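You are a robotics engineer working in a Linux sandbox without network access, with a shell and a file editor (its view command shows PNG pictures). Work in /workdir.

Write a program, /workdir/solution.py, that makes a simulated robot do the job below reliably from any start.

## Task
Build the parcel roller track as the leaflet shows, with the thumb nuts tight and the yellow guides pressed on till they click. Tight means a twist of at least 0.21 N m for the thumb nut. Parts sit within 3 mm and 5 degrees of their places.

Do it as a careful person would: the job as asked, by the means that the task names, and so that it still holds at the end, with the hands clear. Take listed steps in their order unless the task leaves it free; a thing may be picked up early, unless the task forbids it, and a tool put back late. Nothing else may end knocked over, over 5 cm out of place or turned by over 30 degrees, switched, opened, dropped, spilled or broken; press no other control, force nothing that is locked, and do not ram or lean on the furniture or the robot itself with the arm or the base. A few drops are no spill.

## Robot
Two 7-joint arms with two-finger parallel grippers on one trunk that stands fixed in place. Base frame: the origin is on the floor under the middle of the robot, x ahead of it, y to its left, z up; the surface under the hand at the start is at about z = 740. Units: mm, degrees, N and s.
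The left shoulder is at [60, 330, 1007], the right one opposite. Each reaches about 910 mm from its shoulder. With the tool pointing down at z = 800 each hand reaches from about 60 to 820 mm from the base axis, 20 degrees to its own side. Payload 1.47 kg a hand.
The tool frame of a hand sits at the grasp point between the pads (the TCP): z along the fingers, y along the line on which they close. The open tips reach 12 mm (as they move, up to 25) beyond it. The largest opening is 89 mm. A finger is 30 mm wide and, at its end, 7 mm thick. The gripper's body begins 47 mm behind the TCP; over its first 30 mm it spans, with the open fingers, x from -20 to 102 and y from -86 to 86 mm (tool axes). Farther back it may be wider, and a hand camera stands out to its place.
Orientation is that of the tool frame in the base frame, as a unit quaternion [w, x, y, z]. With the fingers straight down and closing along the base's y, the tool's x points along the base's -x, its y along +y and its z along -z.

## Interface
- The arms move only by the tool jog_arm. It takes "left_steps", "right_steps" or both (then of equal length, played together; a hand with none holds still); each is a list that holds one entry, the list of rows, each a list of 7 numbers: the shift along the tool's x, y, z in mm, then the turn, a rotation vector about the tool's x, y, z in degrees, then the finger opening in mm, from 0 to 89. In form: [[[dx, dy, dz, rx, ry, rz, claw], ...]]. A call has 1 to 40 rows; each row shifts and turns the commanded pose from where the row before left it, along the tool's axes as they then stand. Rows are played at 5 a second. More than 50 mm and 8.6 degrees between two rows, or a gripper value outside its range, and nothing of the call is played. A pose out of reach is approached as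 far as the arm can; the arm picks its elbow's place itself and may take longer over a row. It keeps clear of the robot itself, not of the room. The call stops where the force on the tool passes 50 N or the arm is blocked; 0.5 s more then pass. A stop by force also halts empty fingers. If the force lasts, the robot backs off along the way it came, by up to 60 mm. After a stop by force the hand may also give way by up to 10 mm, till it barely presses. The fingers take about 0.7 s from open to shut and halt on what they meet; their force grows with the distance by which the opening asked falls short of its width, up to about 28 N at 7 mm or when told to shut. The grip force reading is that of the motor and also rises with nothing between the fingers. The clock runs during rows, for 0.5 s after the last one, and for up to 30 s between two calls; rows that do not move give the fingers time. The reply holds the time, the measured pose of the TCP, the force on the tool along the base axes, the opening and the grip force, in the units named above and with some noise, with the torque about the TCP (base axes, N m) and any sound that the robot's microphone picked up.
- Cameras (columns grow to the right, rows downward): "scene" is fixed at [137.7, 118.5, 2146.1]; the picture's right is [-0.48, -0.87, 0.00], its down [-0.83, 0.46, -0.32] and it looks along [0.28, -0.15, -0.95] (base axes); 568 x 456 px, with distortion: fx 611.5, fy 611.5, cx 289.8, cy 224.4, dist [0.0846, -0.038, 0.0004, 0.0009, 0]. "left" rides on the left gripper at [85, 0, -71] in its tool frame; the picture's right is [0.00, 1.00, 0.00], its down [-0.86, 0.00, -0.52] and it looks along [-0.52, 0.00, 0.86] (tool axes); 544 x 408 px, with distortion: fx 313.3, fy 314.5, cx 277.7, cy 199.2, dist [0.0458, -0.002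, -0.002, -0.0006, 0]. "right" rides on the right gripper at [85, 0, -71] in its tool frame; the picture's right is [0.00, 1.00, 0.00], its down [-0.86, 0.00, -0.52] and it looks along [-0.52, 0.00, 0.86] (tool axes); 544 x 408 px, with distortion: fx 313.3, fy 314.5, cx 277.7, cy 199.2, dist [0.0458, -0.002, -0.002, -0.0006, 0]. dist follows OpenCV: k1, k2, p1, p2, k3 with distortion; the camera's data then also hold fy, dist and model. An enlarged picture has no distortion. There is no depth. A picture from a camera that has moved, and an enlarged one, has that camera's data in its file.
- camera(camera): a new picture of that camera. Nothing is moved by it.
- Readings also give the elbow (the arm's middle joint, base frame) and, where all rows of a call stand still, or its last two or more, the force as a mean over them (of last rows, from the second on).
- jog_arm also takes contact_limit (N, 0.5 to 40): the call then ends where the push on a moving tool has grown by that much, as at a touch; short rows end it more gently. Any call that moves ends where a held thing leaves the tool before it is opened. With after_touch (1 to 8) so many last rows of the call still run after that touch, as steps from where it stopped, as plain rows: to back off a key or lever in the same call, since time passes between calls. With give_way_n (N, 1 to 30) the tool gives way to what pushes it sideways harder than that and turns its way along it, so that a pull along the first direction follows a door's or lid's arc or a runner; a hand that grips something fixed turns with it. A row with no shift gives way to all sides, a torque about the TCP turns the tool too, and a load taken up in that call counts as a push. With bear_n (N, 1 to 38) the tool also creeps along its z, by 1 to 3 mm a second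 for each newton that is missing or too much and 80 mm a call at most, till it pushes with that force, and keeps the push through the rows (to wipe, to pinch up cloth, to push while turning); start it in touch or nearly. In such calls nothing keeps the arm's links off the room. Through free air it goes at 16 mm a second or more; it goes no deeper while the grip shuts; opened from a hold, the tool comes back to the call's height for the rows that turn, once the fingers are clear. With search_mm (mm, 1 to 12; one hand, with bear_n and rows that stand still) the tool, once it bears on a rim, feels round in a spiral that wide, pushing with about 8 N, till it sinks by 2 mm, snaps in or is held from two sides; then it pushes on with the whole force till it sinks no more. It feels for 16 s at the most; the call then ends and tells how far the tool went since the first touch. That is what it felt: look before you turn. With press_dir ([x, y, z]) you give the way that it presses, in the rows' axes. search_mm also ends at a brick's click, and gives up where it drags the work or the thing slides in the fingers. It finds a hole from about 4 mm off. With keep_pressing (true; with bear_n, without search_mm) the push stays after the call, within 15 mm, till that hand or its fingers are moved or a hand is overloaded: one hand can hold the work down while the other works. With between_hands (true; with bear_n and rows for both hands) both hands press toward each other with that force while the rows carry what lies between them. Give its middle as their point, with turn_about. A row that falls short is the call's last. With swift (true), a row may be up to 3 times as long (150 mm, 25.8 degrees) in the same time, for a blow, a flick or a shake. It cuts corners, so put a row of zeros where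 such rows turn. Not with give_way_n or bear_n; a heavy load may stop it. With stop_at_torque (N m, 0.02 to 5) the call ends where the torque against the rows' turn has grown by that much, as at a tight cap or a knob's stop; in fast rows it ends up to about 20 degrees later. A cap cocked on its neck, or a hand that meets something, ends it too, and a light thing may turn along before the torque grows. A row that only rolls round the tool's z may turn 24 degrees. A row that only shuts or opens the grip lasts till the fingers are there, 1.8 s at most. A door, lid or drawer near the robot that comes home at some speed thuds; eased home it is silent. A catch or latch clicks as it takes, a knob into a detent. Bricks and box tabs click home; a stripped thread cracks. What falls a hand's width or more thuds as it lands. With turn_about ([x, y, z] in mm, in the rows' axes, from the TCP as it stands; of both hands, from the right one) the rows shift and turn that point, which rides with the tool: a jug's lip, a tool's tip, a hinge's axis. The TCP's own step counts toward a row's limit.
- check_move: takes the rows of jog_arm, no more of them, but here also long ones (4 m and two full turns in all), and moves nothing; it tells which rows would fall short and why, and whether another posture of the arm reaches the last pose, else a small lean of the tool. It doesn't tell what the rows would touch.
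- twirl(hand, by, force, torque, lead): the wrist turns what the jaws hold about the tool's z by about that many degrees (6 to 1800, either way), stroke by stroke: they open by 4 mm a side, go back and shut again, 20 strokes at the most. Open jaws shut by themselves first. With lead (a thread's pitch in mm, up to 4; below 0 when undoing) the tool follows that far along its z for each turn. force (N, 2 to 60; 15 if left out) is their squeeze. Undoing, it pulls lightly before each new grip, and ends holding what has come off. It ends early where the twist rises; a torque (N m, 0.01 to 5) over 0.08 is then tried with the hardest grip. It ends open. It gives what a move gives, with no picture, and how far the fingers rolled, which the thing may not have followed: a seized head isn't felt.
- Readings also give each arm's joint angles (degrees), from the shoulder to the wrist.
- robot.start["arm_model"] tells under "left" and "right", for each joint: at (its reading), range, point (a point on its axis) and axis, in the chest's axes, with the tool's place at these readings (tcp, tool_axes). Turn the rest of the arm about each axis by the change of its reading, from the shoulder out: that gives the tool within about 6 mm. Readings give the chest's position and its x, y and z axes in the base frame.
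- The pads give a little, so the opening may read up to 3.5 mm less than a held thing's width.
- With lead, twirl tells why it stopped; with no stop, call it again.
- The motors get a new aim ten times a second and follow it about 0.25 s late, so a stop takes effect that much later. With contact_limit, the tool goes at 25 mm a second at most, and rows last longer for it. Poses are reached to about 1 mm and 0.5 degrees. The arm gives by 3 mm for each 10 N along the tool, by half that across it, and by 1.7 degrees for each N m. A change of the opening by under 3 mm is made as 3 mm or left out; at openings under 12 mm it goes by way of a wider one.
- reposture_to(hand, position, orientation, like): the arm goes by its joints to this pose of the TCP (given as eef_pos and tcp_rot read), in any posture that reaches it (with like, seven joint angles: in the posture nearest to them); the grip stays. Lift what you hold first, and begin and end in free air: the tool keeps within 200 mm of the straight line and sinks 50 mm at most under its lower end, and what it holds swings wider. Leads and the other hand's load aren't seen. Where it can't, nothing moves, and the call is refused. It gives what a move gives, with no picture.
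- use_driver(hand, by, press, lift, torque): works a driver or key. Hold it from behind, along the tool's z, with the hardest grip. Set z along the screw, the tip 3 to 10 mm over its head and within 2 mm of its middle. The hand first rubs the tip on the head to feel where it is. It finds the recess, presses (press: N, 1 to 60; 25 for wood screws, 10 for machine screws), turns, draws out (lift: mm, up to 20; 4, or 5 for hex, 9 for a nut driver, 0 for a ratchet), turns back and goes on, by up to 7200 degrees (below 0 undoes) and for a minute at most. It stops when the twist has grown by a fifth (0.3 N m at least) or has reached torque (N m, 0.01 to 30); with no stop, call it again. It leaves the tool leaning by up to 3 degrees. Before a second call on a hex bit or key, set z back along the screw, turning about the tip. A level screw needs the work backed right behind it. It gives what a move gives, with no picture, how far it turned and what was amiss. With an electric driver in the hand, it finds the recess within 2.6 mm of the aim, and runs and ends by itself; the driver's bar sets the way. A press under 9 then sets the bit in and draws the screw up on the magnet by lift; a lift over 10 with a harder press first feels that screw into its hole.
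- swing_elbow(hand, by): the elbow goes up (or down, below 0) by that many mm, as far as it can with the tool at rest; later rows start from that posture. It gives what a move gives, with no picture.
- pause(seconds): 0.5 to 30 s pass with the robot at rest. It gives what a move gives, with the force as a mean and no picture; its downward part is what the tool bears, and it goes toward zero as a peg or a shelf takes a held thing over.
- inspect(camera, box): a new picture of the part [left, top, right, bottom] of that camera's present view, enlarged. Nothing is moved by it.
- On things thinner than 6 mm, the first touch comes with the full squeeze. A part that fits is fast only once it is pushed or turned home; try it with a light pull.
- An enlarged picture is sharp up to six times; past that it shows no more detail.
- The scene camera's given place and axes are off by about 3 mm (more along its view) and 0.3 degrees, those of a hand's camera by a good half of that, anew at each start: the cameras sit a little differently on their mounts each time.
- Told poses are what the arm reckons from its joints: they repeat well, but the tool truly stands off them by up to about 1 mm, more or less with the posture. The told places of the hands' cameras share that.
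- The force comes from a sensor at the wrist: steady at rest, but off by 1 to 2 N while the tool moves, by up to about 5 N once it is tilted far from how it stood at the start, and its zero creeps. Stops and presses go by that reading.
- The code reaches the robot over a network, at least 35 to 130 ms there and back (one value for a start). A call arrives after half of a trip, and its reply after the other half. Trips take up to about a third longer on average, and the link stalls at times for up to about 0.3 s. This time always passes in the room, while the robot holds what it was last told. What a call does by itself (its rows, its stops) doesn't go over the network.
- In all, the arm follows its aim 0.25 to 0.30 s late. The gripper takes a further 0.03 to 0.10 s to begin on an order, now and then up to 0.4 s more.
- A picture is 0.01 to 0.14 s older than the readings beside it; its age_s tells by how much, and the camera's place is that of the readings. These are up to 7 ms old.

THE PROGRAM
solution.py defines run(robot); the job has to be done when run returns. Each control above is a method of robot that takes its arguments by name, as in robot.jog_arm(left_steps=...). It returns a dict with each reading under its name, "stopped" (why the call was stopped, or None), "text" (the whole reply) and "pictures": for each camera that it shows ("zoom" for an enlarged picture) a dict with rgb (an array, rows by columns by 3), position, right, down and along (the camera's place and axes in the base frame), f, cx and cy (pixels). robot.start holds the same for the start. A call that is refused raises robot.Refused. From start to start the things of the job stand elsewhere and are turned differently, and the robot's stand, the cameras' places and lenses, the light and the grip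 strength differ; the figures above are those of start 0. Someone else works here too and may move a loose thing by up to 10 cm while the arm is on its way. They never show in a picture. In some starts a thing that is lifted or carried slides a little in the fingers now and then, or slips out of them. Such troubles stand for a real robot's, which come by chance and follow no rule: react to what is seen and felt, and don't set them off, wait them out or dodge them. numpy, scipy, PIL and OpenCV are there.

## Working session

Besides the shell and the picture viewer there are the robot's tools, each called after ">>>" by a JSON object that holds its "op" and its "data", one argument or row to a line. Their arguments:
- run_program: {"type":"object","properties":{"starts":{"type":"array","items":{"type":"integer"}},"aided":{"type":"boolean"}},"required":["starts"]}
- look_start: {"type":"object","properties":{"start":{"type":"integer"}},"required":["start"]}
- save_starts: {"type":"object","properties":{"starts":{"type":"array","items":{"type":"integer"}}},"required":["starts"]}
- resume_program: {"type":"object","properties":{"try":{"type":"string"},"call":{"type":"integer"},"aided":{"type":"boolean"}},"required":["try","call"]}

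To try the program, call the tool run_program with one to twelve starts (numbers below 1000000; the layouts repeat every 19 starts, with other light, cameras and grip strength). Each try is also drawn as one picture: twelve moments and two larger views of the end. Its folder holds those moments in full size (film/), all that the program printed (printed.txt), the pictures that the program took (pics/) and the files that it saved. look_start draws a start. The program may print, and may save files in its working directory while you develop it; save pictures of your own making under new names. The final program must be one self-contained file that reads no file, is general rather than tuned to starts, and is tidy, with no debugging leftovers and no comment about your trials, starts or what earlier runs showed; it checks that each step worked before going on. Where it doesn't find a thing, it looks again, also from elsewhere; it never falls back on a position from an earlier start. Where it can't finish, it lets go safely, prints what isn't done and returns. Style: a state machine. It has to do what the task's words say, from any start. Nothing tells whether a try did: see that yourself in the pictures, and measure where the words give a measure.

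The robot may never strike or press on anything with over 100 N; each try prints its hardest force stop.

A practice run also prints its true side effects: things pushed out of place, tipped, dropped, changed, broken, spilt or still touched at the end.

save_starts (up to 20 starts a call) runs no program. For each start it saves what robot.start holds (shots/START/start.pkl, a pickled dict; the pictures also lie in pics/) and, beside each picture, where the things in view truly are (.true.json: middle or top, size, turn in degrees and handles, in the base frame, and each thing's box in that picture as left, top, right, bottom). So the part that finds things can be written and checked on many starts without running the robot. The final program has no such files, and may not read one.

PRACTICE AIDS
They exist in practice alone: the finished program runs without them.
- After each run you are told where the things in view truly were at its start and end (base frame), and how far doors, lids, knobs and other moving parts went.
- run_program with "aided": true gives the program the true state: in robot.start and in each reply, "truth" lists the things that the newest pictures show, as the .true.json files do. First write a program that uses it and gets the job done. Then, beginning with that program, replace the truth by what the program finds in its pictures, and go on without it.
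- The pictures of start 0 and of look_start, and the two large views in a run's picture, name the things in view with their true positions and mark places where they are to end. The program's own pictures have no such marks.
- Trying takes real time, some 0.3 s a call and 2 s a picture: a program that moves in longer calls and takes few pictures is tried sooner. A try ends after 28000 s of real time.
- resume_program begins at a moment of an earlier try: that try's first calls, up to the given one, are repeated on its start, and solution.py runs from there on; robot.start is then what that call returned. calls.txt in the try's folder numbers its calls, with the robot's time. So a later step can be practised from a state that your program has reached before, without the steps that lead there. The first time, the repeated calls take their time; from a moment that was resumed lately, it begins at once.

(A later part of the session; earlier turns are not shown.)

```bash
cd /workdir; cat dev/src/00_head.py dev/src/10_shapes.py dev/src/20_vision.py
```

```text
"""Builds the parcel roller track: rails, thumb nuts, rollers, side guides and end stop.

Things are found by fitting the edges of their models to the pictures, roughly in the scene
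camera and then finely in a hand camera. The job is a state machine (class Job). Lengths are in
mm, angles in degrees and forces in N; a pose is a 4 x 4 matrix, in the base frame unless stated.
"""
import itertools
import math
import re
from dataclasses import dataclass, replace
from enum import Enum, auto
from functools import cached_property, lru_cache

import cv2
import numpy as np
from scipy.optimize import linear_sum_assignment
from scipy.spatial import ConvexHull
from scipy.spatial.transform import Rotation

TABLE_Z, MAT_Z, BED_Z = 740.0, 749.0, 756.0


# --------------------------------------------------------------------------------------------
# Poses
# --------------------------------------------------------------------------------------------

def make_pose(position, axes):
    pose = np.eye(4)
    pose[:3, :3], pose[:3, 3] = axes, position
    return pose


def shift(x=0.0, y=0.0, z=0.0):
    return make_pose((x, y, z), np.eye(3))


def turn(x=0.0, y=0.0, z=0.0):
    """The pose that turns by the rotation vector (x, y, z)."""
    return make_pose((0, 0, 0), cv2.Rodrigues(np.radians([x, y, z]))[0])


def twist(six):
    return shift(*six[:3]) @ turn(*six[3:])


def untwist(pose):
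    return np.r_[pose[:3, 3], Rotation.from_matrix(pose[:3, :3]).as_rotvec(degrees=True)]


def invert(pose):
    return make_pose(-pose[:3, :3].T @ pose[:3, 3], pose[:3, :3].T)


def place(pose, points):
    return np.asarray(points, float) @ pose[:3, :3].T + pose[:3, 3]


def raised(pose, by):
    return shift(z=by) @ pose


def heading_of(vector):
    return math.degrees(math.atan2(vector[1], vector[0]))


def wrap(angle, period=360.0):
    return (angle + period / 2) % period - period / 2


def levelled(pose):
    """The pose with its z set upright."""
    return shift(*pose[:3, 3]) @ turn(z=heading_of(pose[:3, 0]))


def angle_between(a, b):
    return math.degrees(math.acos(max(-1.0, min(1.0, float(np.dot(a, b))))))


def apart(a, b):
    return float(np.linalg.norm(a[:3, 3] - b[:3, 3]))


def ramp(value, zero, one):
    return np.clip((value - zero) / (one - zero), 0.0, 1.0)
# --------------------------------------------------------------------------------------------
# Models of the things
# --------------------------------------------------------------------------------------------

METAL, BLACK, YELLOW, RED, BLUE, WHITE, SHADE = range(7)


def block(xs, ys, zs):
    return np.array(list(itertools.product(xs, ys, zs)), float)


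def lathe(profile, at=(0.0, 0.0), sides=24, lobes=0.0):
    """Corners of a round body along z from (radius, z) pairs; lobes is the height of six ribs."""
    angle = np.arange(sides) * 2 * np.pi / sides
    ribs = lobes * np.cos(6 * angle)
    return np.vstack([np.c_[at[0] + (r + ribs) * np.cos(angle), at[1] + (r + ribs) * np.sin(angle),
                            np.full(sides, z)] for r, z in profile])


class Solid:
    """A convex piece of a thing, in one paint."""

    def __init__(self, paint, corners):
        self.paint, self.corners = paint, np.asarray(corners, float)
        self.hull = ConvexHull(self.corners)
        planes = np.unique(self.hull.equations.round(4), axis=0)
        self.normals, self.offsets = planes[:, :3], planes[:, 3]

    def depth(self, points):
        """How far outside the points lie; below 0 is inside."""
        return (points @ self.normals.T + self.offsets).max(axis=-1)

    def hides(self, eye, points):
        at_eye = self.normals @ eye + self.offsets + 0.04
        fall = at_eye - (points @ self.normals.T + self.offsets + 0.04)
        crossing = at_eye / np.where(np.abs(fall) < 1e-9, 1e-9, fall)
        enters = np.where(fall > -1e-9, crossing, 0.0).max(axis=1).clip(min=0.0)
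        leaves = np.where(fall <= -1e-9, crossing, 1.0).min(axis=1).clip(max=1.0)
        return enters < leaves

    def cover(self, points, up, margin):
        """How far the points have to go along up for all to stay clear of the solid by margin."""
        rate = self.normals @ up
        rate[np.abs(rate) < 1e-6] = 1e-6
        crossing = (margin - self.offsets - points @ self.normals.T) / rate
        enters, leaves = crossing[:, rate < 0].max(axis=1), crossing[:, rate > 0].min(axis=1)
        return leaves[enters < leaves].max(initial=-np.inf)

    def edge_samples(self):
        """Rows of: point, step along the edge, the normals of its two faces, paint."""
        rows, normals, facets = [], self.hull.equations[:, :3], self.hull.simplices
        for a, neighbours in enumerate(self.hull.neighbors):
            for b in neighbours[neighbours > a]:
                if normals[a] @ normals[b] < 0.9999:
                    start, end = self.corners[np.intersect1d(facets[a], facets[b])]
                    count = math.ceil(np.linalg.norm(end - start) ** 0.6 / 1.2)
                    step = (end - start) / count
                    rows += [np.r_[start + (k + 0.5) * step, step, normals[a], normals[b],
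                                   self.paint] for k in range(count)]
        return np.array(rows)


class Shape:
    """A thing as a union of convex solids."""

    def __init__(self, solids):
        self.solids = solids
        self.corners = np.vstack([solid.corners for solid in solids])
        self.low, self.high = self.corners.min(axis=0), self.corners.max(axis=0)
        self.size = self.high - self.low
        self.box = block(*zip(self.low, self.high))

    @cached_property
    def edges(self):
        """Samples of the edges that are not buried in another solid."""
        kept = []
        for solid in self.solids:
            rows = solid.edge_samples()
            for other in self.solids:
                if other is not solid:
                    rows = rows[other.depth(rows[:, :3]) > 0.03]
            kept.append(rows)
        return np.vstack(kept)

    @cached_property
    def skin(self):
        """Points on the shape, about 4 mm apart along its edges."""
        points = np.vstack([self.corners, self.edges[:, :3]])
        return points[np.unique((points / 4).round(), axis=0, return_index=True)[1]]

    def moved(self, pose):
        return Shape([Solid(solid.paint, place(pose, solid.corners)) for solid in self.solids])

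    def laid(self, rotation):
        """The shape turned, with its origin in the middle of its box."""
        turned = self.moved(rotation)
        return turned.moved(shift(*-(turned.low + turned.high) / 2))


STUD_X, STUD_Y, STUD_HEIGHT, SOCKET_X = 152.0, 66.0, 17.0, 152.0
NOTCH_XS = 38.0 * np.arange(-3, 4)
LIP_HEIGHT = 5.5
MAT_RANGES = ((-451, 451), (-231, 131))     # along the bed's x and y, as it lies at the start
TABLE_RANGES = ((-660, 660), (-330, 230))
LEAFLET_RANGES = ((-300, 300), (145, 545))


def room_shape():
    """The table, the mat and the leaflet's tent, in the frame of the bed at the start."""
    table, (front, back) = TABLE_Z - BED_Z, LEAFLET_RANGES[1]
    return Shape([Solid(SHADE, block((-1000, 1000), (-400, 800), (-60, table))),
                  Solid(SHADE, block(*MAT_RANGES, (table, MAT_Z - BED_Z))),
                  Solid(WHITE, [(x, y, z) for x in LEAFLET_RANGES[0]
                                for y, z in ((front, table), ((front + back) / 2, 140), (back, table))])])


def bed_shape():
    """The bed; its origin is the middle of its top and x runs along the arrow."""
    solids = [Solid(BLUE, block((-180, 180), (-85, 85), (-7, 0))),
              Solid(WHITE, block((-60, 20), (-8, 8), (0.1, 0.2))),
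              Solid(WHITE, [(x, y, z) for x, y in ((18, -22.5), (18, 22.5), (60, 0))
                            for z in (0.1, 0.2)]),
              Solid(BLUE, block((SOCKET_X - 9.4, SOCKET_X + 9.4), (-28.4, 28.4), (-1, 19.7))),
              Solid(METAL, block((SOCKET_X - 9.5, SOCKET_X + 9.5), (-28.5, 28.5), (19.8, 19.9)))]
    for at in itertools.product((-STUD_X, STUD_X), (-STUD_Y, STUD_Y)):
        solids.append(Solid(METAL, lathe([(3.9, -1), (3.9, STUD_HEIGHT - 0.7)], at, sides=12)))
    return Shape(solids)


def rail_shape():
    solids = [Solid(METAL, block((-166, 166), (-13, 13), (0, 4))),
              Solid(METAL, block((-128, 128), (-4, 4), (2, 19)))]
    walls = np.r_[-128.0, NOTCH_XS, 128.0]
    for left, right in zip(walls, walls[1:]):
        start, end = float(left > -128), float(right < 128)
        solids.append(Solid(METAL, np.vstack([
            block((left + 3.3 * start, right - 3.3 * end), (-4, 4), (2, 26)),
            block((left + 6.3 * start, right - 6.3 * end), (-4, 4), (34,))])))
    for x in (-STUD_X, STUD_X):
        solids.append(Solid(SHADE, lathe([(4.8, 4.1), (4.8, 4.2)], (x, 0), sides=12)))
    return Shape(solids)


def nut_shape():
    return Shape([Solid(BLACK, lathe([(8.6, 0), (8.6, 20)])),
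                  Solid(BLACK, lathe([(12.7, 17.5), (14.85, 23.5), (14.85, 33.7), (13.5, 37)],
                                     sides=36, lobes=0.8))])


def roller_shape():
    solids = [Solid(METAL, lathe([(11.55, -56), (12.55, -55), (12.55, 55), (11.55, 56)]))]
    for end in (-1, 1):
        solids += [Solid(BLACK, lathe([(5, 55.5 * end), (5, 60.5 * end), (4.5, 61 * end)], sides=12)),
                   Solid(METAL, lathe([(2.85, 60.5 * end), (2.85, 71 * end)], sides=12))]
    return Shape(solids).moved(turn(y=90))


def guide_shape():
    """A bar, and under it the two lips that snap onto a rail."""
    bar = block((-127.3, 127.3), (-6.6, 6.6), (LIP_HEIGHT, 21))
    lips = [block((-125.8, 125.8), (4.3 * side, 6.55 * side), (0, 6)) for side in (-1, 1)]
    return Shape([Solid(YELLOW, corners) for corners in (bar, *lips)])


def stop_shape():
    return Shape([Solid(RED, np.vstack([block((-25, 25), (-6, 6), (-29, 29)),
                                        block((-23.5, 23.5), (-4.5, 4.5), (-31, 31))]))])


def tip_reach(opening):
    """How far the finger tips stand beyond the TCP."""
    return float(np.interp(opening, (0, 20, 35, 45, 60, 89), (23.9, 24.8, 24.2, 23.1, 20.7, 12.0)))


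def finger_blocks(opening):
    """Corners of the fingers' tips, shanks and links, in the tool frame."""
    inner, tip = opening / 2, tip_reach(opening)
    pieces = []
    for side in (-1, 1):
        def slab(thickness, *heights):
            return block((-15, 15), (side * inner, side * (inner + thickness)), heights)
        pieces += [slab(6.5, tip, tip - 18), slab(12, tip - 17, tip - 40),
                   np.vstack([slab(16, tip - 38), slab(48 - inner / 4, tip - 68)])]
    return pieces


@lru_cache
def hand_points(opening):
    """Points on the fingers, the gripper's body, its camera and the wrist, in the tool frame."""
    pieces = finger_blocks(opening) + [block((-20, 20), (-60, 60), (-47, -110)),
                                       block((20, 102), (-18, 18), (-50, -95)),
                                       block((-45, 45), (-45, 45), (-110, -250))]
    shape = Shape([Solid(BLACK, corners) for corners in pieces])
    return np.vstack([shape.corners, shape.skin])


def open_finger_tips():
    """The outline of the fully open finger tips that a hand camera sees, in the tool frame."""
    solids = []
    for side in (-1, 1):
        solids += [Solid(BLACK, block((-0.7, 14.3), (side * 46.3, side * 52.45), (-5.4, 11.55))),
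                   Solid(BLACK, block((-14.7, 13.3), (side * 44.45, side * 47.3), (-21.4, 11.05)))]
    shape = Shape(solids).moved(invert(CAMERA_TILT) @ shift(0.42, 0, -0.69))
    x, _, z = place(CAMERA_TILT, shape.edges[:, :3]).T
    shape.edges = shape.edges[(z > -5) | ((x < -2) & (z > -20))]
    return shape


CAMERA_TILT = turn(y=-31.2)
CAMERA_IN_TOOL = shift(85, 0, -71) @ CAMERA_TILT @ turn(z=90)
OPEN_FINGER_TIPS = open_finger_tips()
ROOM, BED = room_shape(), bed_shape()
CHOCKS = Shape([Solid(SHADE, block((-29, 29), (-18, 18), (-12.3, -4.7)))])      # under a roller


@dataclass(frozen=True, eq=False)
class Lie:
    """A way in which a part can rest. Its z is up, and the fingers close on it along y."""
    shape: Shape
    roll: float             # about x, from the upright lie to this one
    width: float            # between the pads
    depth: float            # of the finger tips under its top
    spots: tuple = (0,)     # along x, where it may be gripped
    ways: tuple = (0,)      # headings to try, from that of its look from above
    leaning: tuple = (0, 0)     # about x and y, by which it leans at rest
    is_round: bool = False


def make_lie(shape, rotation, *rest, **named):
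    return Lie(shape.laid(turn(z=rotation[2]) @ turn(*rotation[:2])), rotation[0], *rest, **named)


@dataclass(frozen=True, eq=False)
class Kind:
    name: str
    paint: int
    lies: tuple             # the upright one first
    bar: tuple              # length and width of its look from above, and that look's height
    entry: float            # how far it sinks between first meeting its place and resting there
    proud: float            # how much too high it rests until it is made fast
    pecks: tuple            # steps along x and y and about z by which to feel for its place
    bedding: float = 0      # the push with which the hand that holds it sets it in
    push: float = 0         # the most that it takes to press it home

    @property
    def upright(self):
        return self.lies[0]

    @property
    def is_long(self):
        return self.upright.shape.size[0] > 100


RAIL_SPOTS = (0, -19, 19, -57, 57, -95, 95)
GUIDE_SPOTS = (0, -25, 25, -55, 55, -75, 75)
RAIL = Kind("rail", METAL,
            (make_lie(rail_shape(), (0, 0, 0), 8, 24, RAIL_SPOTS),
             make_lie(rail_shape(), (90, 0, 0), 34, 23, RAIL_SPOTS, (0, 180), (16.7, 0))),
            (332, 26, 753), 17, 0, (1.2, 1.2, 0.4))
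NUT = Kind("thumb nut", BLACK,
           (make_lie(nut_shape(), (0, 0, 0), 31, 13, ways=(0, 30), is_round=True),
            make_lie(nut_shape(), (0, 90, 0), 31, 22, (5,), tuple(range(0, 360, 30)), (0, -16.5)),
            make_lie(nut_shape(), (0, 180, 0), 31, 30, ways=(0, 30), is_round=True)),
           (26, 26, 774), 6, 7, (1.5, 1.5, 0))
ROLLER = Kind("roller", METAL,
              (make_lie(roller_shape(), (0, 0, 0), 25, 16, (0, -15, 15, -30, 30)),),
              (113, 25, 762), 15, 0, (1.2, 1.5, 0))
GUIDE = Kind("side guide", YELLOW,
             (make_lie(guide_shape(), (0, 0, 0), 14, 12, GUIDE_SPOTS),
              make_lie(guide_shape(), (90, 0, 0), 21, 11, GUIDE_SPOTS, (0, 180)),
              make_lie(guide_shape(), (180, 0, 0), 14, 16, GUIDE_SPOTS)),
             (256, 14, 760), 4, 1.3, (0, 1.3, 0.5), bedding=8, push=34)
STOP = Kind("end stop", RED,
            (make_lie(stop_shape(), (0, 0, 0), 12, 22, ways=(0, 90)),
             make_lie(stop_shape(), (0, 90, 0), 12, 22, (0, 15), (0, 90)),
             make_lie(stop_shape(), (90, 0, 90), 50, 10, (0, 15), (0, 45, 90, 135))),
            (50, 14, 775), 20, 0, (1.3, 1.3, 0), bedding=24, push=24)
# --------------------------------------------------------------------------------------------
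# Vision: fitting models to pictures
# --------------------------------------------------------------------------------------------

SEEN, PLAINLY_SEEN, WELL_SEEN = 0.27, 0.37, 0.45     # degrees to which a model matches a picture


def sample(image, uv):
    flat = uv.reshape(len(uv), -1, 2).astype(np.float32)
    values = cv2.remap(image, flat, None, cv2.INTER_LINEAR, borderMode=cv2.BORDER_REPLICATE)
    return values.reshape(uv.shape[:-1] + image.shape[2:])


def edge_field(rgb):
    """Per pixel the doubled direction of the colour gradient; its length nears 1 at an edge."""
    level = cv2.blur(rgb.mean(axis=2), (5, 5))[..., None] + 15.0
    gx, gy = (cv2.Sobel(rgb, cv2.CV_32F, *order) / (8 * level) for order in ((1, 0), (0, 1)))
    xx, yy, xy = (gx * gx).sum(axis=2), (gy * gy).sum(axis=2), (gx * gy).sum(axis=2)
    total = xx + yy + 6 * np.median(xx + yy) + 0.03 ** 2
    return np.dstack([(xx - yy) / total, 2 * xy / total]).astype(np.float32)


def paint_field(rgb):
    """Per pixel how well it matches each paint, from 0 to 1."""
    red, green, blue = np.moveaxis(np.log(rgb + 3.0), 2, 0)
    warm, cool = red - green + 0.1, blue - green
    tinge = np.maximum(np.abs(warm), np.abs(cool))
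    light = rgb.max(axis=2)
    mat = light[(tinge < 0.1) & (light > 55)]
    light = light / (np.percentile(mat, 40) if mat.size > 500 else 100.0)
    grey = ramp(tinge, 0.36, 0.22)
    paints = {METAL: grey * ramp(light, 0.25, 0.45),
              BLACK: ramp(light, 0.72, 0.52) * ramp(tinge, 0.6, 0.35) * ramp(cool - warm, 0.5, 0.3),
              YELLOW: ramp(cool + warm, -0.35, -0.6) * ramp(cool, -0.4, -0.6) * ramp(warm, 0.75, 0.55),
              RED: ramp(warm, 0.55, 0.85) * ramp(cool, -0.75, -0.45),
              BLUE: ramp(cool - warm, 0.2, 0.4),
              WHITE: grey * ramp(light, 0.8, 1.1),
              SHADE: ramp(light, 1.3, 0.8)}
    return np.dstack([paints[paint] for paint in sorted(paints)]).astype(np.float32)


@dataclass
class Outline:
    """The edges of a shape that one view shows."""
    view: "View"
    points: np.ndarray      # in the shape's frame
    normals: np.ndarray     # in the picture, pointing away from the shape
    weights: np.ndarray
    paints: np.ndarray
    rim: np.ndarray         # on the silhouette, as opposed to a crease

    def pixels(self, pose):
        return self.view.pixel(place(pose, self.points))

    def slopes(self, pose):
        """How the pixels move with each of the pose's six freedoms."""
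        here = self.pixels(pose)
        return np.stack([(self.pixels(pose @ twist(step)) - here) / 0.05
                         for step in 0.05 * np.eye(6)], axis=-1)

    def paint_match(self, uv):
        """Whether the paint lies inside the edge and, at a rim, not outside. uv is (n, k, 2)."""
        height, width, count = self.view.paints.shape
        found = []
        for side in (-2.0, 2.0):
            u, v = np.moveaxis(np.rint(uv + side * self.normals[:, None]).astype(int), -1, 0)
            index = (v.clip(0, height - 1) * width + u.clip(0, width - 1)) * count
            found.append(self.view.paints.ravel()[index + self.paints[:, None]])
        plain = self.rim & (self.paints != METAL) & (self.paints != SHADE)
        return (0.1 + 0.9 * found[0]) * (1.0 - 0.6 * plain[:, None] * found[1])

    def response(self, uv):
        """How well the picture shows each edge at the pixels uv, from 0 to 1."""
        edges = sample(self.view.edges, uv)
        nx, ny = self.normals[:, :1], self.normals[:, 1:]
        along_normal = edges[..., 0] * (nx * nx - ny * ny) + edges[..., 1] * 2 * nx * ny
        return along_normal.clip(min=0.0) * self.paint_match(uv)

    def nearest_edges(self, pose, radius):
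        """The best edge within radius pixels of each sample: its pixel and its quality."""
        offsets = np.arange(-radius - 1, radius + 1.01, 0.5)
        line = self.pixels(pose)[:, None] + offsets[:, None] * self.normals[:, None]
        sideways = self.normals[:, None, ::-1] * (1, -1)
        colour = sum(sample(self.view.rgb, line + s * sideways) for s in (-1, 0, 1)) / 3
        slope = np.linalg.norm(colour[:, 2:] - colour[:, :-2], axis=2)
        before, peak, after = slope[:, :-2], slope[:, 1:-1], slope[:, 2:]
        line, offsets = line[:, 2:-2], offsets[2:-2]
        quality = peak / (peak + 0.06 * colour[:, 2:-2].mean(axis=2) + 1.5) * self.response(line)
        quality *= (peak >= before) & (peak > after)
        best = np.arange(len(line)), (quality * np.exp(-(offsets / radius) ** 2)).argmax(axis=1)
        bend = np.minimum(before[best] - 2 * peak[best] + after[best], -1e-6)
        finer = (0.25 * (before[best] - after[best]) / bend).clip(-0.25, 0.25)
        return line[best] + finer[:, None] * self.normals, quality[best]


class View:
    """A picture with its camera. blind marks the pixels that show the robot itself."""

    def __init__(self, picture):
        self.pose = make_pose(picture["position"],
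                              np.c_[picture["right"], picture["down"], picture["along"]])
        self.focus = np.array([picture["f"], picture.get("fy", picture["f"])], float)
        self.centre = np.array([picture["cx"], picture["cy"]], float) - 0.5
        self.dist = picture.get("dist")
        self.rgb = cv2.GaussianBlur(np.asarray(picture["rgb"], np.float32), (0, 0), 0.7)
        self.blind = np.zeros(self.rgb.shape[:2], np.uint8)

    @cached_property
    def edges(self):
        return edge_field(self.rgb)

    @cached_property
    def paints(self):
        return paint_field(self.rgb)

    def pixel(self, points):
        """Where points of the base frame show; those behind the camera land far outside."""
        local = (points - self.pose[:3, 3]) @ self.pose[:3, :3]
        flat = (local[..., :2] / local[..., 2:].clip(min=1.0)).clip(-2.0, 2.0)
        if self.dist is not None:
            k1, k2, p1, p2, k3 = self.dist
            x, y = flat[..., 0], flat[..., 1]
            r2 = x * x + y * y
            gain = 1 + r2 * (k1 + r2 * (k2 + r2 * k3))
            flat = np.stack([x * gain + 2 * p1 * x * y + p2 * (r2 + 2 * x * x),
                             y * gain + p1 * (r2 + 2 * y * y) + 2 * p2 * x * y], axis=-1)
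        return self.centre + self.focus * flat

    def shows(self, uv, margin=4):
        height, width = self.blind.shape
        u, v = np.moveaxis(np.rint(uv).astype(int), -1, 0)
        inside = (u >= margin) & (u < width - margin) & (v >= margin) & (v < height - margin)
        return inside & (self.blind[v.clip(0, height - 1), u.clip(0, width - 1)] == 0)

    def mask(self, bodies):
        """The pixels that convex bodies, given by their corners, cover; with a small margin."""
        covered = np.zeros_like(self.blind)
        for corners in bodies:
            cv2.fillConvexPoly(covered, cv2.convexHull(self.pixel(corners).round().astype(np.int32)), 1)
        return cv2.dilate(covered, np.ones((9, 9)))

    def outline(self, shape, pose, others=()):
        """The visible edges of the shape; others holds the (shape, pose) pairs that may hide it."""
        rows, eye = shape.edges, place(invert(pose), self.pose[:3, 3])
        sight = eye - rows[:, :3]
        sight /= np.linalg.norm(sight, axis=1, keepdims=True)
        first, second = (sight * rows[:, 6:9]).sum(axis=1), (sight * rows[:, 9:12]).sum(axis=1)
        rim = first * second <= 0
        sharp = ((rows[:, 6:9] * rows[:, 9:12]).sum(axis=1) < 0.85) & (rows[:, 12] != BLACK)
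        keep = rim | (sharp & (np.maximum(first, second) > 0.35))
        keep &= self.shows(self.pixel(place(pose, rows[:, :3])))
        rows, rim = rows[keep], rim[keep]
        for other, other_pose in [(shape, pose), *others]:
            to_other = invert(other_pose)
            eye, points = place(to_other, self.pose[:3, 3]), place(to_other @ pose, rows[:, :3])
            seen = ~np.any([solid.hides(eye, points) for solid in other.solids], axis=0)
            rows, rim = rows[seen], rim[seen]
        here = self.pixel(place(pose, rows[:, :3]))
        run = self.pixel(place(pose, rows[:, :3] + rows[:, 3:6])) - here
        outward = self.pixel(place(pose, rows[:, :3] + rows[:, 6:9] + rows[:, 9:12])) - here
        length = np.linalg.norm(run, axis=1) + 1e-9
        normals = run[:, ::-1] * (1, -1) / length[:, None]
        normals *= np.where((normals * outward).sum(axis=1) < 0, -1, 1)[:, None]
        weights = np.minimum(length / 4, 1) * np.where(rim, 1, 0.8) * unstacked(here, normals, length, rim)
        keep = weights > 0
        return Outline(self, rows[keep, :3], normals[keep], weights[keep],
                       rows[keep, 12].astype(int), rim[keep])


def unstacked(uv, normals, lengths, rim):
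    """Weights that let edges too close to tell apart count once, as the outermost rim among them."""
    tangents = normals[:, ::-1] * (1, -1)
    outside = uv @ normals.T - (uv * normals).sum(axis=1)
    along = uv @ tangents.T - (uv * tangents).sum(axis=1)
    alike = normals @ normals.T
    twins = (np.abs(outside) < 2.5) & (np.abs(along) <= lengths / 2 + 1e-6) & (np.abs(alike) > 0.9)
    keep = ~(twins & rim & (~rim[:, None] | ((outside < -0.01) & (alike > 0)))).any(axis=1)
    return keep / (twins & keep).sum(axis=1).clip(min=1)


@dataclass
class Fit:
    pose: np.ndarray
    match: float        # the share of the expected edges that the pictures show
    amount: float       # how many edge samples were expected


def outlines_of(views, shape, pose, others):
    near = [(other, at) for other, at in others
            if apart(at, pose) < 100 + (other.size.max() + shape.size.max()) / 2]
    return [o for o in (view.outline(shape, pose, near) for view in views) if len(o.points)]


def judge(views, shape, pose, others=()):
    """How well the views show the shape at this pose. Each of its four sides has to show."""
    shown, amounts = np.zeros(4), np.zeros(4)
    for outline in outlines_of(views, shape, pose, others):
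        here = outline.pixels(pose)
        target, quality = outline.nearest_edges(pose, 1.5)
        seen = np.sqrt(quality) * np.exp(-((target - here) ** 2).sum(axis=1) / 1.5 ** 2)
        lengthwise = (outline.pixels(pose @ shift(x=1)) - here).mean(axis=0)
        angles = np.degrees(np.arctan2(*outline.normals.T[::-1])) - heading_of(lengthwise)
        sides = np.rint(angles / 90).astype(int) % 4
        shown += np.bincount(sides, outline.weights * seen, 4)
        amounts += np.bincount(sides, outline.weights, 4)
    if not amounts.any():
        return Fit(pose, 0.0, 0.0)
    shares = np.log(shown / amounts.clip(min=1e-6) + 0.05)
    return Fit(pose, math.exp(np.average(shares, weights=amounts.clip(max=8))) - 0.05, amounts.sum())


def search(views, shape, pose, spans, others=()):
    """The best pose on grids that reach spans along each of the six freedoms, two at a time."""
    outlines = outlines_of(views, shape, pose, others)
    if not outlines:
        return pose
    slopes, grids, best = np.vstack([outline.slopes(pose) for outline in outlines]), {}, np.zeros(6)
    for axis in np.flatnonzero(spans):
        pixels = spans[axis] * np.percentile(np.linalg.norm(slopes[..., axis], axis=1), 80)
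        grids[axis] = np.linspace(-spans[axis], spans[axis], 2 * int(min(pixels / 1.4, 14)) + 3)
    pairs = [pair for pair in ((1, 5), (0, 1), (2, 4), (0, 2), (0, 5)) if set(pair) <= set(grids)]
    for pair in (pairs or [tuple(grids)]) * 2:
        values = np.array(list(itertools.product(*(grids[axis] for axis in pair))))
        trials = np.tile(best, (len(values), 1))
        trials[:, pair] = values
        turns = Rotation.from_rotvec(trials[:, 3:], degrees=True).as_matrix()
        scores = 0.0
        for outline in outlines:
            points = (turns @ outline.points.T).transpose(2, 0, 1) + trials[:, :3]
            scores += outline.weights @ outline.response(outline.view.pixel(place(pose, points)))
        scores *= 1 - 0.03 * ((values / np.take(spans, pair)) ** 2).sum(axis=1)
        best = trials[scores.argmax()]
    return pose @ twist(best)


def refine(views, shape, pose, spread, others=(), prior=None):
    """Pulls the model's edges onto the pictures'. spread is the doubt in prior's six freedoms."""
    to_prior = invert(pose if prior is None else prior)
    stiffness = np.diag(1.0 / np.square(spread))
    for radius in (3.0, 2.0, 1.5):
        outlines = outlines_of(views, shape, pose, others)
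        targets = [outline.nearest_edges(pose, radius) for outline in outlines]
        for _ in range(3):
            normal, pull = stiffness.copy(), -stiffness @ untwist(to_prior @ pose)
            for outline, (target, quality) in zip(outlines, targets):
                miss = ((target - outline.pixels(pose)) * outline.normals).sum(axis=1)
                slopes = np.einsum("ni,nij->nj", outline.normals, outline.slopes(pose))
                weights = outline.weights * quality / (1 + (miss / (0.35 * radius)) ** 2)
                normal += slopes.T @ (slopes * weights[:, None])
                pull += slopes.T @ (weights * miss)
            pose = pose @ twist(np.linalg.solve(normal, pull))
    return judge(views, shape, pose, others)
```

```bash
cd /workdir; cat dev/src/25_table.py dev/src/30_survey.py
```

```text
# --------------------------------------------------------------------------------------------
# What is known of the table
# --------------------------------------------------------------------------------------------

@dataclass(eq=False)
class Part:
    """A loose part. pose is that of its lie's shape."""
    kind: Kind
    lie: Lie
    pose: np.ndarray


@dataclass(eq=False)
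class Slot:
    """A place on the bed. Its poses are in the bed's frame."""
    kind: Kind
    home: np.ndarray
    found: np.ndarray = None    # where its part was last seen; None while it is empty
    engaged: bool = False       # whether making it fast has begun
    done: bool = False
    tries: int = 0
    doubt: str = ""             # what may be wrong with it


def make_slots():
    """All places in the leaflet's order; within a step the far side and the arrow's head first."""
    sides, across = (STUD_Y, -STUD_Y), turn(z=90)
    return [*(Slot(RAIL, shift(0, y, 17)) for y in sides),
            *(Slot(NUT, shift(x, y, 22.5)) for x in (STUD_X, -STUD_X) for y in sides),
            *(Slot(ROLLER, shift(x, 0, 22) @ across) for x in NOTCH_XS[::-1]),
            *(Slot(GUIDE, shift(0, y, 39.5)) for y in sides),
            Slot(STOP, shift(SOCKET_X, 0, 31) @ across)]


def on_mat(bed):
    """The bed's pose, set level and at the height that it has on the mat."""
    return raised(levelled(bed), BED_Z - bed[2, 3])


def within(ranges, points):
    return np.all([(low <= points[..., axis]) & (points[..., axis] <= high)
                   for axis, (low, high) in enumerate(ranges)], axis=0)


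def overlap(things, points, margin, way=(0, 0, 1)):
    """How far the points have to go along way to clear the (shape, pose) pairs; below 0 they are clear."""
    most = -np.inf
    for shape, pose in things:
        local, up = place(invert(pose), points), way @ pose[:3, :3]
        reach = margin + 1 + 60 * math.hypot(*up[:2])
        near = local[np.all((local > shape.low - (reach, reach, np.inf))
                            & (local < shape.high + (reach, reach, 200)), axis=1)]
        if len(near):
            most = max(most, *(solid.cover(near, up, margin) for solid in shape.solids))
    return most


class Table:
    """The poses of the room, the bed, the parts laid on it and the loose parts."""

    def __init__(self, bed):
        self.room = self.bed = on_mat(bed)
        self.slots, self.loose, self.chocks, self.failed_grips = make_slots(), [], [], []
        self.track = BED        # the bed with the rails and rollers that lie on it

    def slots_of(self, kind):
        return [slot for slot in self.slots if slot.kind is kind]

    def empty_slots(self, kind):
        return [slot for slot in self.slots_of(kind) if slot.found is None]

    def laid(self, *kinds, but=None):
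        return [(slot.kind.upright.shape, self.bed @ slot.found) for slot in self.slots
                if slot.found is not None and slot is not but and (slot.kind in kinds or not kinds)]

    def assembly(self, but=None):
        return [(BED, self.bed), *self.laid(but=but)]

    def built(self, *kinds):
        """The bed with what is laid on it, as one shape."""
        parts = [shape.moved(invert(self.bed) @ pose) for shape, pose in self.laid(*kinds)]
        return Shape([solid for shape in (BED, *parts) for solid in shape.solids])

    def things(self, but=None):
        """All that a hand has to stay clear of, but for one slot's or one loose part."""
        rollers = [levelled(part.pose) for part in self.loose if part.kind is ROLLER]
        return [(ROOM, self.room), *self.assembly(but),
                *((CHOCKS, pose) for pose in self.chocks + rollers),
                *((part.lie.shape, part.pose) for part in self.loose if part is not but)]

    def part_for(self, slot):
        """The loose part to take next: one that lies in the way, else so that all trips are short."""
        parts = [part for part in self.loose if part.kind is slot.kind]
        parts = [part for part in parts if self.over_bed(part.pose[:3, 3])] or parts
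        slots = self.empty_slots(slot.kind)[:len(parts)]
        trips = [[apart(part.pose, self.bed @ other.home) ** 2 * (1.2 if other is slot else 1)
                  for part in parts] for other in slots]
        return parts[linear_sum_assignment(trips)[1][0]] if parts else None

    def record(self, slot, found):
        slot.found = found
        if slot.kind is RAIL and found is not None:
            slot.found = shift(*found[:2, 3], slot.home[2, 3]) @ turn(z=heading_of(found[:3, 0]))
        if slot.kind in (RAIL, ROLLER):
            self.track = self.built(RAIL, ROLLER)

    def seat(self, slot):
        """Where the slot's part belongs in the bed's frame, given how its rails truly lie."""
        rails = [rail for rail in self.slots_of(RAIL)
                 if slot.kind is ROLLER or (slot.kind is GUIDE and rail.home[1, 3] == slot.home[1, 3])]
        offsets = [untwist(rail.found @ invert(rail.home)) for rail in rails]
        return twist(np.mean(offsets, axis=0)) @ slot.home if rails else slot.home

    def misfit(self, slot, found):
        """By how much a part is off its seat: sideways, in height and in angle."""
        if found is None:
            return math.inf, math.inf, math.inf
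        off, axis = invert(self.seat(slot)) @ found, 2 if slot.kind is NUT else 0
        return math.hypot(*off[:2, 3]), off[2, 3], angle_between(off[:3, axis], np.eye(3)[axis])

    def bears(self, part):
        """Whether the part is in an empty place, or both its halves lie on something, not over or in it."""
        if any(apart(part.pose, seat) < 6 for seat in self.open_seats(part)):
            return True
        firm, skin = [(ROOM, self.room), *self.assembly()], part.lie.shape.skin
        props = firm + [(CHOCKS, pose) for pose in self.chocks]
        return all(overlap(firm, half, 0.0) < 5.5 and overlap(props, half, 0.0) > -4
                   for side in (-1, 1) for half in [place(part.pose, skin[side * skin[:, 0] > 0])])

    def open_seats(self, part):
        """The poses that an upright part would have in the empty places for it."""
        return [raised(self.bed @ slot.home, part.kind.proud)
                for slot in self.empty_slots(part.kind) if part.lie is part.kind.upright]

    def over_bed(self, points):
        return within(zip(BED.low[:2], BED.high[:2]), place(invert(self.bed), points))

    def grounded(self, lie, pose):
        """The lie at the pose's place and heading on the table, mat or bed; over a step it slopes."""
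        pose = levelled(pose)
        xs = np.linspace(-1, 1, 60) * lie.shape.high[0]
        line = place(pose, np.outer(xs, (1, 0, 0)))
        ground = np.select([self.over_bed(line), within(MAT_RANGES, place(invert(self.room), line))],
                           [BED_Z, MAT_Z], TABLE_Z)
        slopes = (ground[30:] - ground[:30, None]) / (xs[30:] - xs[:30, None])
        middles = ground[:30, None] - slopes * xs[:30, None]
        pitch = np.clip(math.degrees(math.atan(slopes.flat[middles.argmax()])), -8, 8)
        leaning = turn(*lie.leaning)
        pose[2, 3] = middles.max() - place(leaning, lie.shape.corners)[:, 2].min()
        return pose @ turn(y=-pitch) @ leaning

    def rests(self, part, eye):
        """The part, where the eye sees it: on the ground, on what is built, or in an empty place."""
        seen, shape = part.pose[:3, 3], part.lie.shape
        sight = (eye - seen) / (eye[2] - seen[2])
        rest = part.pose
        for _ in range(3):
            rest = self.grounded(part.lie, rest)
            rest[:3, 3] = seen + (rest[2, 3] - seen[2]) * sight
        found = [rest]
        keel = np.outer(np.linspace(-0.8, 0.8, 41), (shape.high[0], 0, 0)) + (0, 0, shape.low[2])
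        rise = overlap(self.assembly(), place(levelled(rest), keel), 0.0, sight)
        if rise > 5:
            found.append(shift(*rise * sight) @ levelled(rest) @ turn(*part.lie.leaning))
        for seat in self.open_seats(part):
            there = seen + (seat[2, 3] - seen[2]) * sight
            if math.dist(there, seat[:3, 3]) < 20:
                found.append(shift(*there) @ turn(z=heading_of(part.pose[:3, 0])))
        return [replace(part, pose=pose) for pose in found]
# --------------------------------------------------------------------------------------------
# Vision: finding things anywhere on the table
# --------------------------------------------------------------------------------------------

def stitch(whole, tiles, zoom=2.6):
    """One large view without distortion, from enlarged parts of the picture whole."""
    height, width = (round(zoom * size) for size in whole["rgb"].shape[:2])
    f, cx, cy = zoom * whole["f"], zoom * whole["cx"], zoom * whole["cy"]
    total, weight = np.zeros((height, width, 3), np.float32), np.zeros((height, width), np.float32)
    for tile in tiles:
        scale = f / tile["f"]
        warp = np.array([[scale, 0, cx - 0.5 - scale * (tile["cx"] - 0.5)],
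                         [0, scale, cy - 0.5 - scale * (tile["cy"] - 0.5)]])
        inside = np.pad(np.ones(np.subtract(tile["rgb"].shape[:2], 20), np.uint8), 10)
        fade = cv2.warpAffine(cv2.distanceTransform(inside, cv2.DIST_L1, 3), warp, (width, height))
        total += cv2.warpAffine(tile["rgb"], warp, (width, height)) * fade[..., None]
        weight += fade
    view = View({**tiles[0], "rgb": total / weight.clip(min=1e-3)[..., None],
                 "f": f, "fy": f, "cx": cx, "cy": cy})
    view.blind[weight < 1] = 1
    return view


def bar_candidates(view, paint, bar, centre, ranges, count):
    """Poses where the view, seen from above, looks like a bar of this paint; the best first."""
    length, width, height = bar
    cell = 2.0 if width < 100 else 5.0
    xs, ys = (np.arange(low, high, cell) for low, high in ranges)
    corner = shift(*centre[:2, 3], height) @ turn(z=heading_of(centre[:3, 0])) @ shift(xs[0], ys[0])
    uv = view.pixel(place(corner, np.dstack([*np.meshgrid(xs - xs[0], ys - ys[0]),
                                             np.zeros((len(ys), len(xs)))])))
    seen = view.shows(uv)
    layers = sample(np.ascontiguousarray(view.paints[..., paint]), uv) * seen
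    if paint == METAL:
        layers = np.dstack([layers, edge_field(sample(view.rgb, uv)) * seen[..., None]])
    long, wide = round(length / cell), round(width / cell)
    side = math.ceil(math.hypot(len(xs), len(ys)))
    best, best_angle = np.zeros(seen.shape, np.float32), np.zeros(seen.shape)
    for angle in np.arange(0, 180, 180 / round(long * 0.7) if length > width else 180):
        warp = cv2.getRotationMatrix2D((len(xs) / 2, len(ys) / 2), angle, 1.0)
        warp[:, 2] += (side - len(xs)) / 2, (side - len(ys)) / 2
        turned = cv2.warpAffine(layers, warp, (side, side))
        if paint == METAL:
            double = math.radians(2 * angle)
            across = turned[..., 1] * math.cos(double) + turned[..., 2] * math.sin(double)
            sides = cv2.dilate(cv2.blur(-across, (long, 1)), np.ones((3, 1)))
            ends = cv2.dilate(cv2.blur(across, (1, wide)), np.ones((1, 3)))
            score = cv2.blur(turned[..., 0], (long, wide)) * sum(
                np.roll(edge, way * (size // 2), axis).clip(min=0) / 4
                for edge, size, axis in ((sides, wide, 0), (ends, long, 1)) for way in (-1, 1))
        else:
            inner = cv2.boxFilter(turned, -1, (long, wide), normalize=False)
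            outer = cv2.boxFilter(turned, -1, (long + 12, wide + 12), normalize=False)
            score = inner / (long * wide) - 0.5 * (outer - inner) / (12 * (long + wide + 12))
        score = cv2.warpAffine(score, warp, seen.shape[::-1], flags=cv2.WARP_INVERSE_MAP)
        best_angle[score > best] = angle
        best = np.maximum(best, score)
    found = []
    while len(found) < count and best.max() > 0.2:
        row, column = np.unravel_index(best.argmax(), best.shape)
        found.append(corner @ shift(column * cell, row * cell) @ turn(z=best_angle[row, column]))
        spot = ((float(column), float(row)), (max(long / 2, 12), max(wide, 10)), best_angle[row, column])
        cv2.fillConvexPoly(best, cv2.boxPoints(spot).round().astype(np.int32), 0.0)
    return found


def find_track(view, track):
    """The pose of the track, which is the bed with what is on it, in a view of the table; or None."""
    fits = []
    for pose in bar_candidates(view, BLUE, (*BED.size[:2], BED_Z), np.eye(4),
                               ((300, 1050), (-600, 600)), 2):
        for way in (0, 180):
            rough = search([view], track, pose @ turn(z=way), (15, 15, 0, 0, 0, 4))
            fits.append(refine([view], track, rough, (10, 10, 5, 0.05, 0.05, 3)))
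    best = max(fits, key=lambda fit: fit.match, default=None)
    return best.pose if best and best.match > SEEN else None


LEVEL_SPREAD = (10, 10, 0.05, 0.05, 0.05, 10)
FREE_SPREAD = (10, 10, 4, 0.3, 2, 10)


def best_fit(views, starts, spans, table):
    """The part that fits best within spans (x, y, heading) of one of the starts, and its fit.

    starts holds (part, slant) pairs; one with a slant may leave its rest, and counts for less.
    """
    others, results, (x, y, swing) = table.assembly(), [], spans
    for part, slant in starts:
        shape = part.lie.shape
        rough = search(views, shape, part.pose, (x, y, 1.5 * slant, 0, slant, swing), others)
        fit = refine(views, shape, rough, FREE_SPREAD if slant else LEVEL_SPREAD, others)
        part = replace(part, pose=fit.pose)
        doubt = 0.05 * (part.lie is not part.kind.upright) + 0.08 * bool(slant) + 0.25 * (not table.bears(part))
        results.append((fit.match - doubt, part, fit))
    return max(results, key=lambda result: result[0])[1:]


def fit_resting(view, kind, guess, table, close_up):
    """The part that rests near the guessed pose in any of its lies, and its fit."""
    starts = [(rest, slant) for lie in kind.lies for way in lie.ways
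              for rest in table.rests(Part(kind, lie, levelled(guess) @ turn(z=way)), view.pose[:3, 3])
              for slant in ((0, 12) if close_up else (0,))]
    swing = math.degrees(30 / kind.upright.shape.size[0]) if kind.is_long else 16
    return best_fit([view], starts, (18, 14, swing), table)


def fit_best(view, kind, guesses, table, close_up):
    """The best result of fit_resting for the guesses, which are tried till one fits well."""
    best = None
    for guess in guesses:
        part, fit = fit_resting(view, kind, guess, table, close_up)
        if best is None or fit.match > best[1].match:
            best = part, fit
        if fit.match > WELL_SEEN:
            break
    return best


def look_alikes(kind, guess):
    """The guess and, for a rail, the poses that its even row of notches can be mistaken for."""
    return [guess @ shift(x) for x in ((0, 38, -38, 76, -76) if kind is RAIL else (0,))]


def fit_closely(views, part, table):
    """A part that is known to a few mm as close views show it."""
    starts = [(rest, 0) for rest in table.rests(part, views[0].pose[:3, 3])] + [(part, 5)]
    return way_up(views, best_fit(views, starts, (5, 5, 2), table)[0])


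def way_up(views, part):
    """A guide with the lie that its upper face shows: plain, with its channel or with its seam."""
    if part.kind is not GUIDE:
        return part
    upright, on_side, upside_down = GUIDE.lies
    ys = np.arange(-6.5, 6.6, 0.5)
    face = block(np.arange(-110, 111, 5), ys, part.lie.shape.high[2:]).reshape(-1, len(ys), 3)
    lines = [sample(view.rgb, uv)[view.shows(uv).all(axis=1), :, :2].sum(axis=2)
             for view in views for uv in [view.pixel(place(part.pose, face))]]
    lines = np.vstack(lines)
    if not len(lines):
        return part
    profile = np.median(lines / lines.max(axis=1, keepdims=True).clip(min=1.0), axis=0)
    if part.lie is on_side:
        seam_on_left = profile[ys > 3].min() < profile[ys < -3].min()
        return replace(part, pose=part.pose @ turn(z=0 if seam_on_left else 180))
    return replace(part, lie=upside_down if np.ptp(profile[np.abs(ys) <= 4]) > 0.1 else upright)


def fit_held(view, lie, pose):
    """The pose of a part in the fingers, where it may have slid or swung; None if it is not seen."""
    spread, fits = (3, 0.3, 1, 0.05, 1, 0.2), []
    for way in lie.ways if lie.is_round else (0,):
        kept = refine([view], lie.shape, pose @ turn(z=way), spread)
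        rough = search([view], lie.shape, kept.pose, (12, 1.5, 12, 0, 10, 0))
        slid = refine([view], lie.shape, rough, spread)
        fits += [(fit.match + bonus, fit.pose @ turn(z=-way))
                 for fit, bonus in ((kept, 0.1), (slid, 0.0)) if fit.match > PLAINLY_SEEN]
    return max(fits, key=lambda entry: entry[0])[1] if fits else None


def shows_guide_end(camera, pose):
    """Whether a hand camera has a clear view of an end face of the upright guide at the pose."""
    eye = place(invert(pose), camera[:3, 3])
    corner = GUIDE.upright.shape.high * (np.sign(eye[0]), 0, 1)
    _, y, z = place(invert(camera) @ pose, corner)
    return abs(eye[0]) - abs(corner[0]) > 0.28 * math.dist(eye, corner) and -0.56 * z < y < 0.3 * z


def fit_held_guide(view, lie, pose):
    """Like fit_held for a plain bar, which shows a slide only by where its yellow ends."""
    shape = lie.shape
    if lie is GUIDE.upright and shows_guide_end(view.pose, pose):
        side, slides = np.sign(place(invert(pose), view.pose[:3, 3])[0]), np.linspace(-14, 14, 141)
        under_bar = block(side * (shape.high[0] + slides), (0,), (shape.low[2] + LIP_HEIGHT,))
        yellow = sample(view.paints[..., YELLOW].copy(), view.pixel(place(pose, under_bar))) > 0.5
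        if yellow[-1] or not yellow.any():
            return None
        pose = pose @ shift(side * slides[yellow].max())
    rough = search([view], shape, pose, (0, 1.5, 0, 0, 0, 0.6))
    return refine([view], shape, rough, (0.02, 0.3, 0.02, 0.05, 0.02, 0.2)).pose


def fit_finger_tips(views):
    """The open finger tips as views show them whose poses are given in the tool frame."""
    starts = [search(views, OPEN_FINGER_TIPS, CAMERA_TILT @ shift(z=depth), (6, 6, 0, 0, 0, 0))
              for depth in range(-8, 9, 2)]
    return max((refine(views, OPEN_FINGER_TIPS, start, (4, 4, 4, 0.05, 0.05, 0.2), prior=CAMERA_TILT)
                for start in starts), key=lambda fit: fit.match)


def paint_out_assembly(view, table):
    """Keeps what is laid already from being taken for a loose part."""
    for (shape, pose), paint in itertools.product(table.assembly(), (METAL, BLACK, YELLOW, RED)):
        bodies = [place(pose, solid.corners) for solid in shape.solids if solid.paint == paint]
        view.paints[view.mask(bodies) > 0, paint] = 0.0


def find_parts(view, table, phantoms):
    """The loose parts still to be laid that the view shows.

    What is found is painted out, so that it is not taken for something else. phantoms holds
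    parts that a closer look did not bear out.
    """
    paint_out_assembly(view, table)
    found = []
    for kind in (GUIDE, STOP, RAIL, NUT, ROLLER):
        wanted, rated = len(table.empty_slots(kind)), []
        for guess in bar_candidates(view, kind.paint, kind.bar, table.room, TABLE_RANGES,
                                    2 * wanted + 10) if wanted else ():
            part, fit = fit_best(view, kind, look_alikes(kind, guess), table, False)
            printed = within(LEAFLET_RANGES, place(invert(table.room), part.pose[:3, 3]))
            doubts = printed + sum(p.kind is kind and apart(p.pose, part.pose) < 15 for p in phantoms)
            if fit.amount > 10:
                rated.append((fit.match * 0.5 ** doubts, part))
            if len(surest(rated, WELL_SEEN)) == wanted:
                break
        for part in surest(rated, 0.2)[:wanted]:
            found.append(part)
            view.paints[view.mask([place(part.pose, part.lie.shape.corners)]) > 0] = 0.0
    return found


def surest(rated, least):
    """Of (sureness, part) pairs the parts above least that do not clash, the surest first."""
    chosen = []
    for sureness, part in sorted(rated, key=lambda entry: -entry[0]):
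        if sureness > least and not any(clash(part, other) for other in chosen):
            chosen.append(part)
    return chosen


def clash(a, b):
    """Whether two parts would have to be in the same place."""
    offset = place(invert(b.pose), a.pose[:3, 3])
    return bool(np.all(np.abs(offset[:2]) < 0.75 * b.lie.shape.size[:2]))
```

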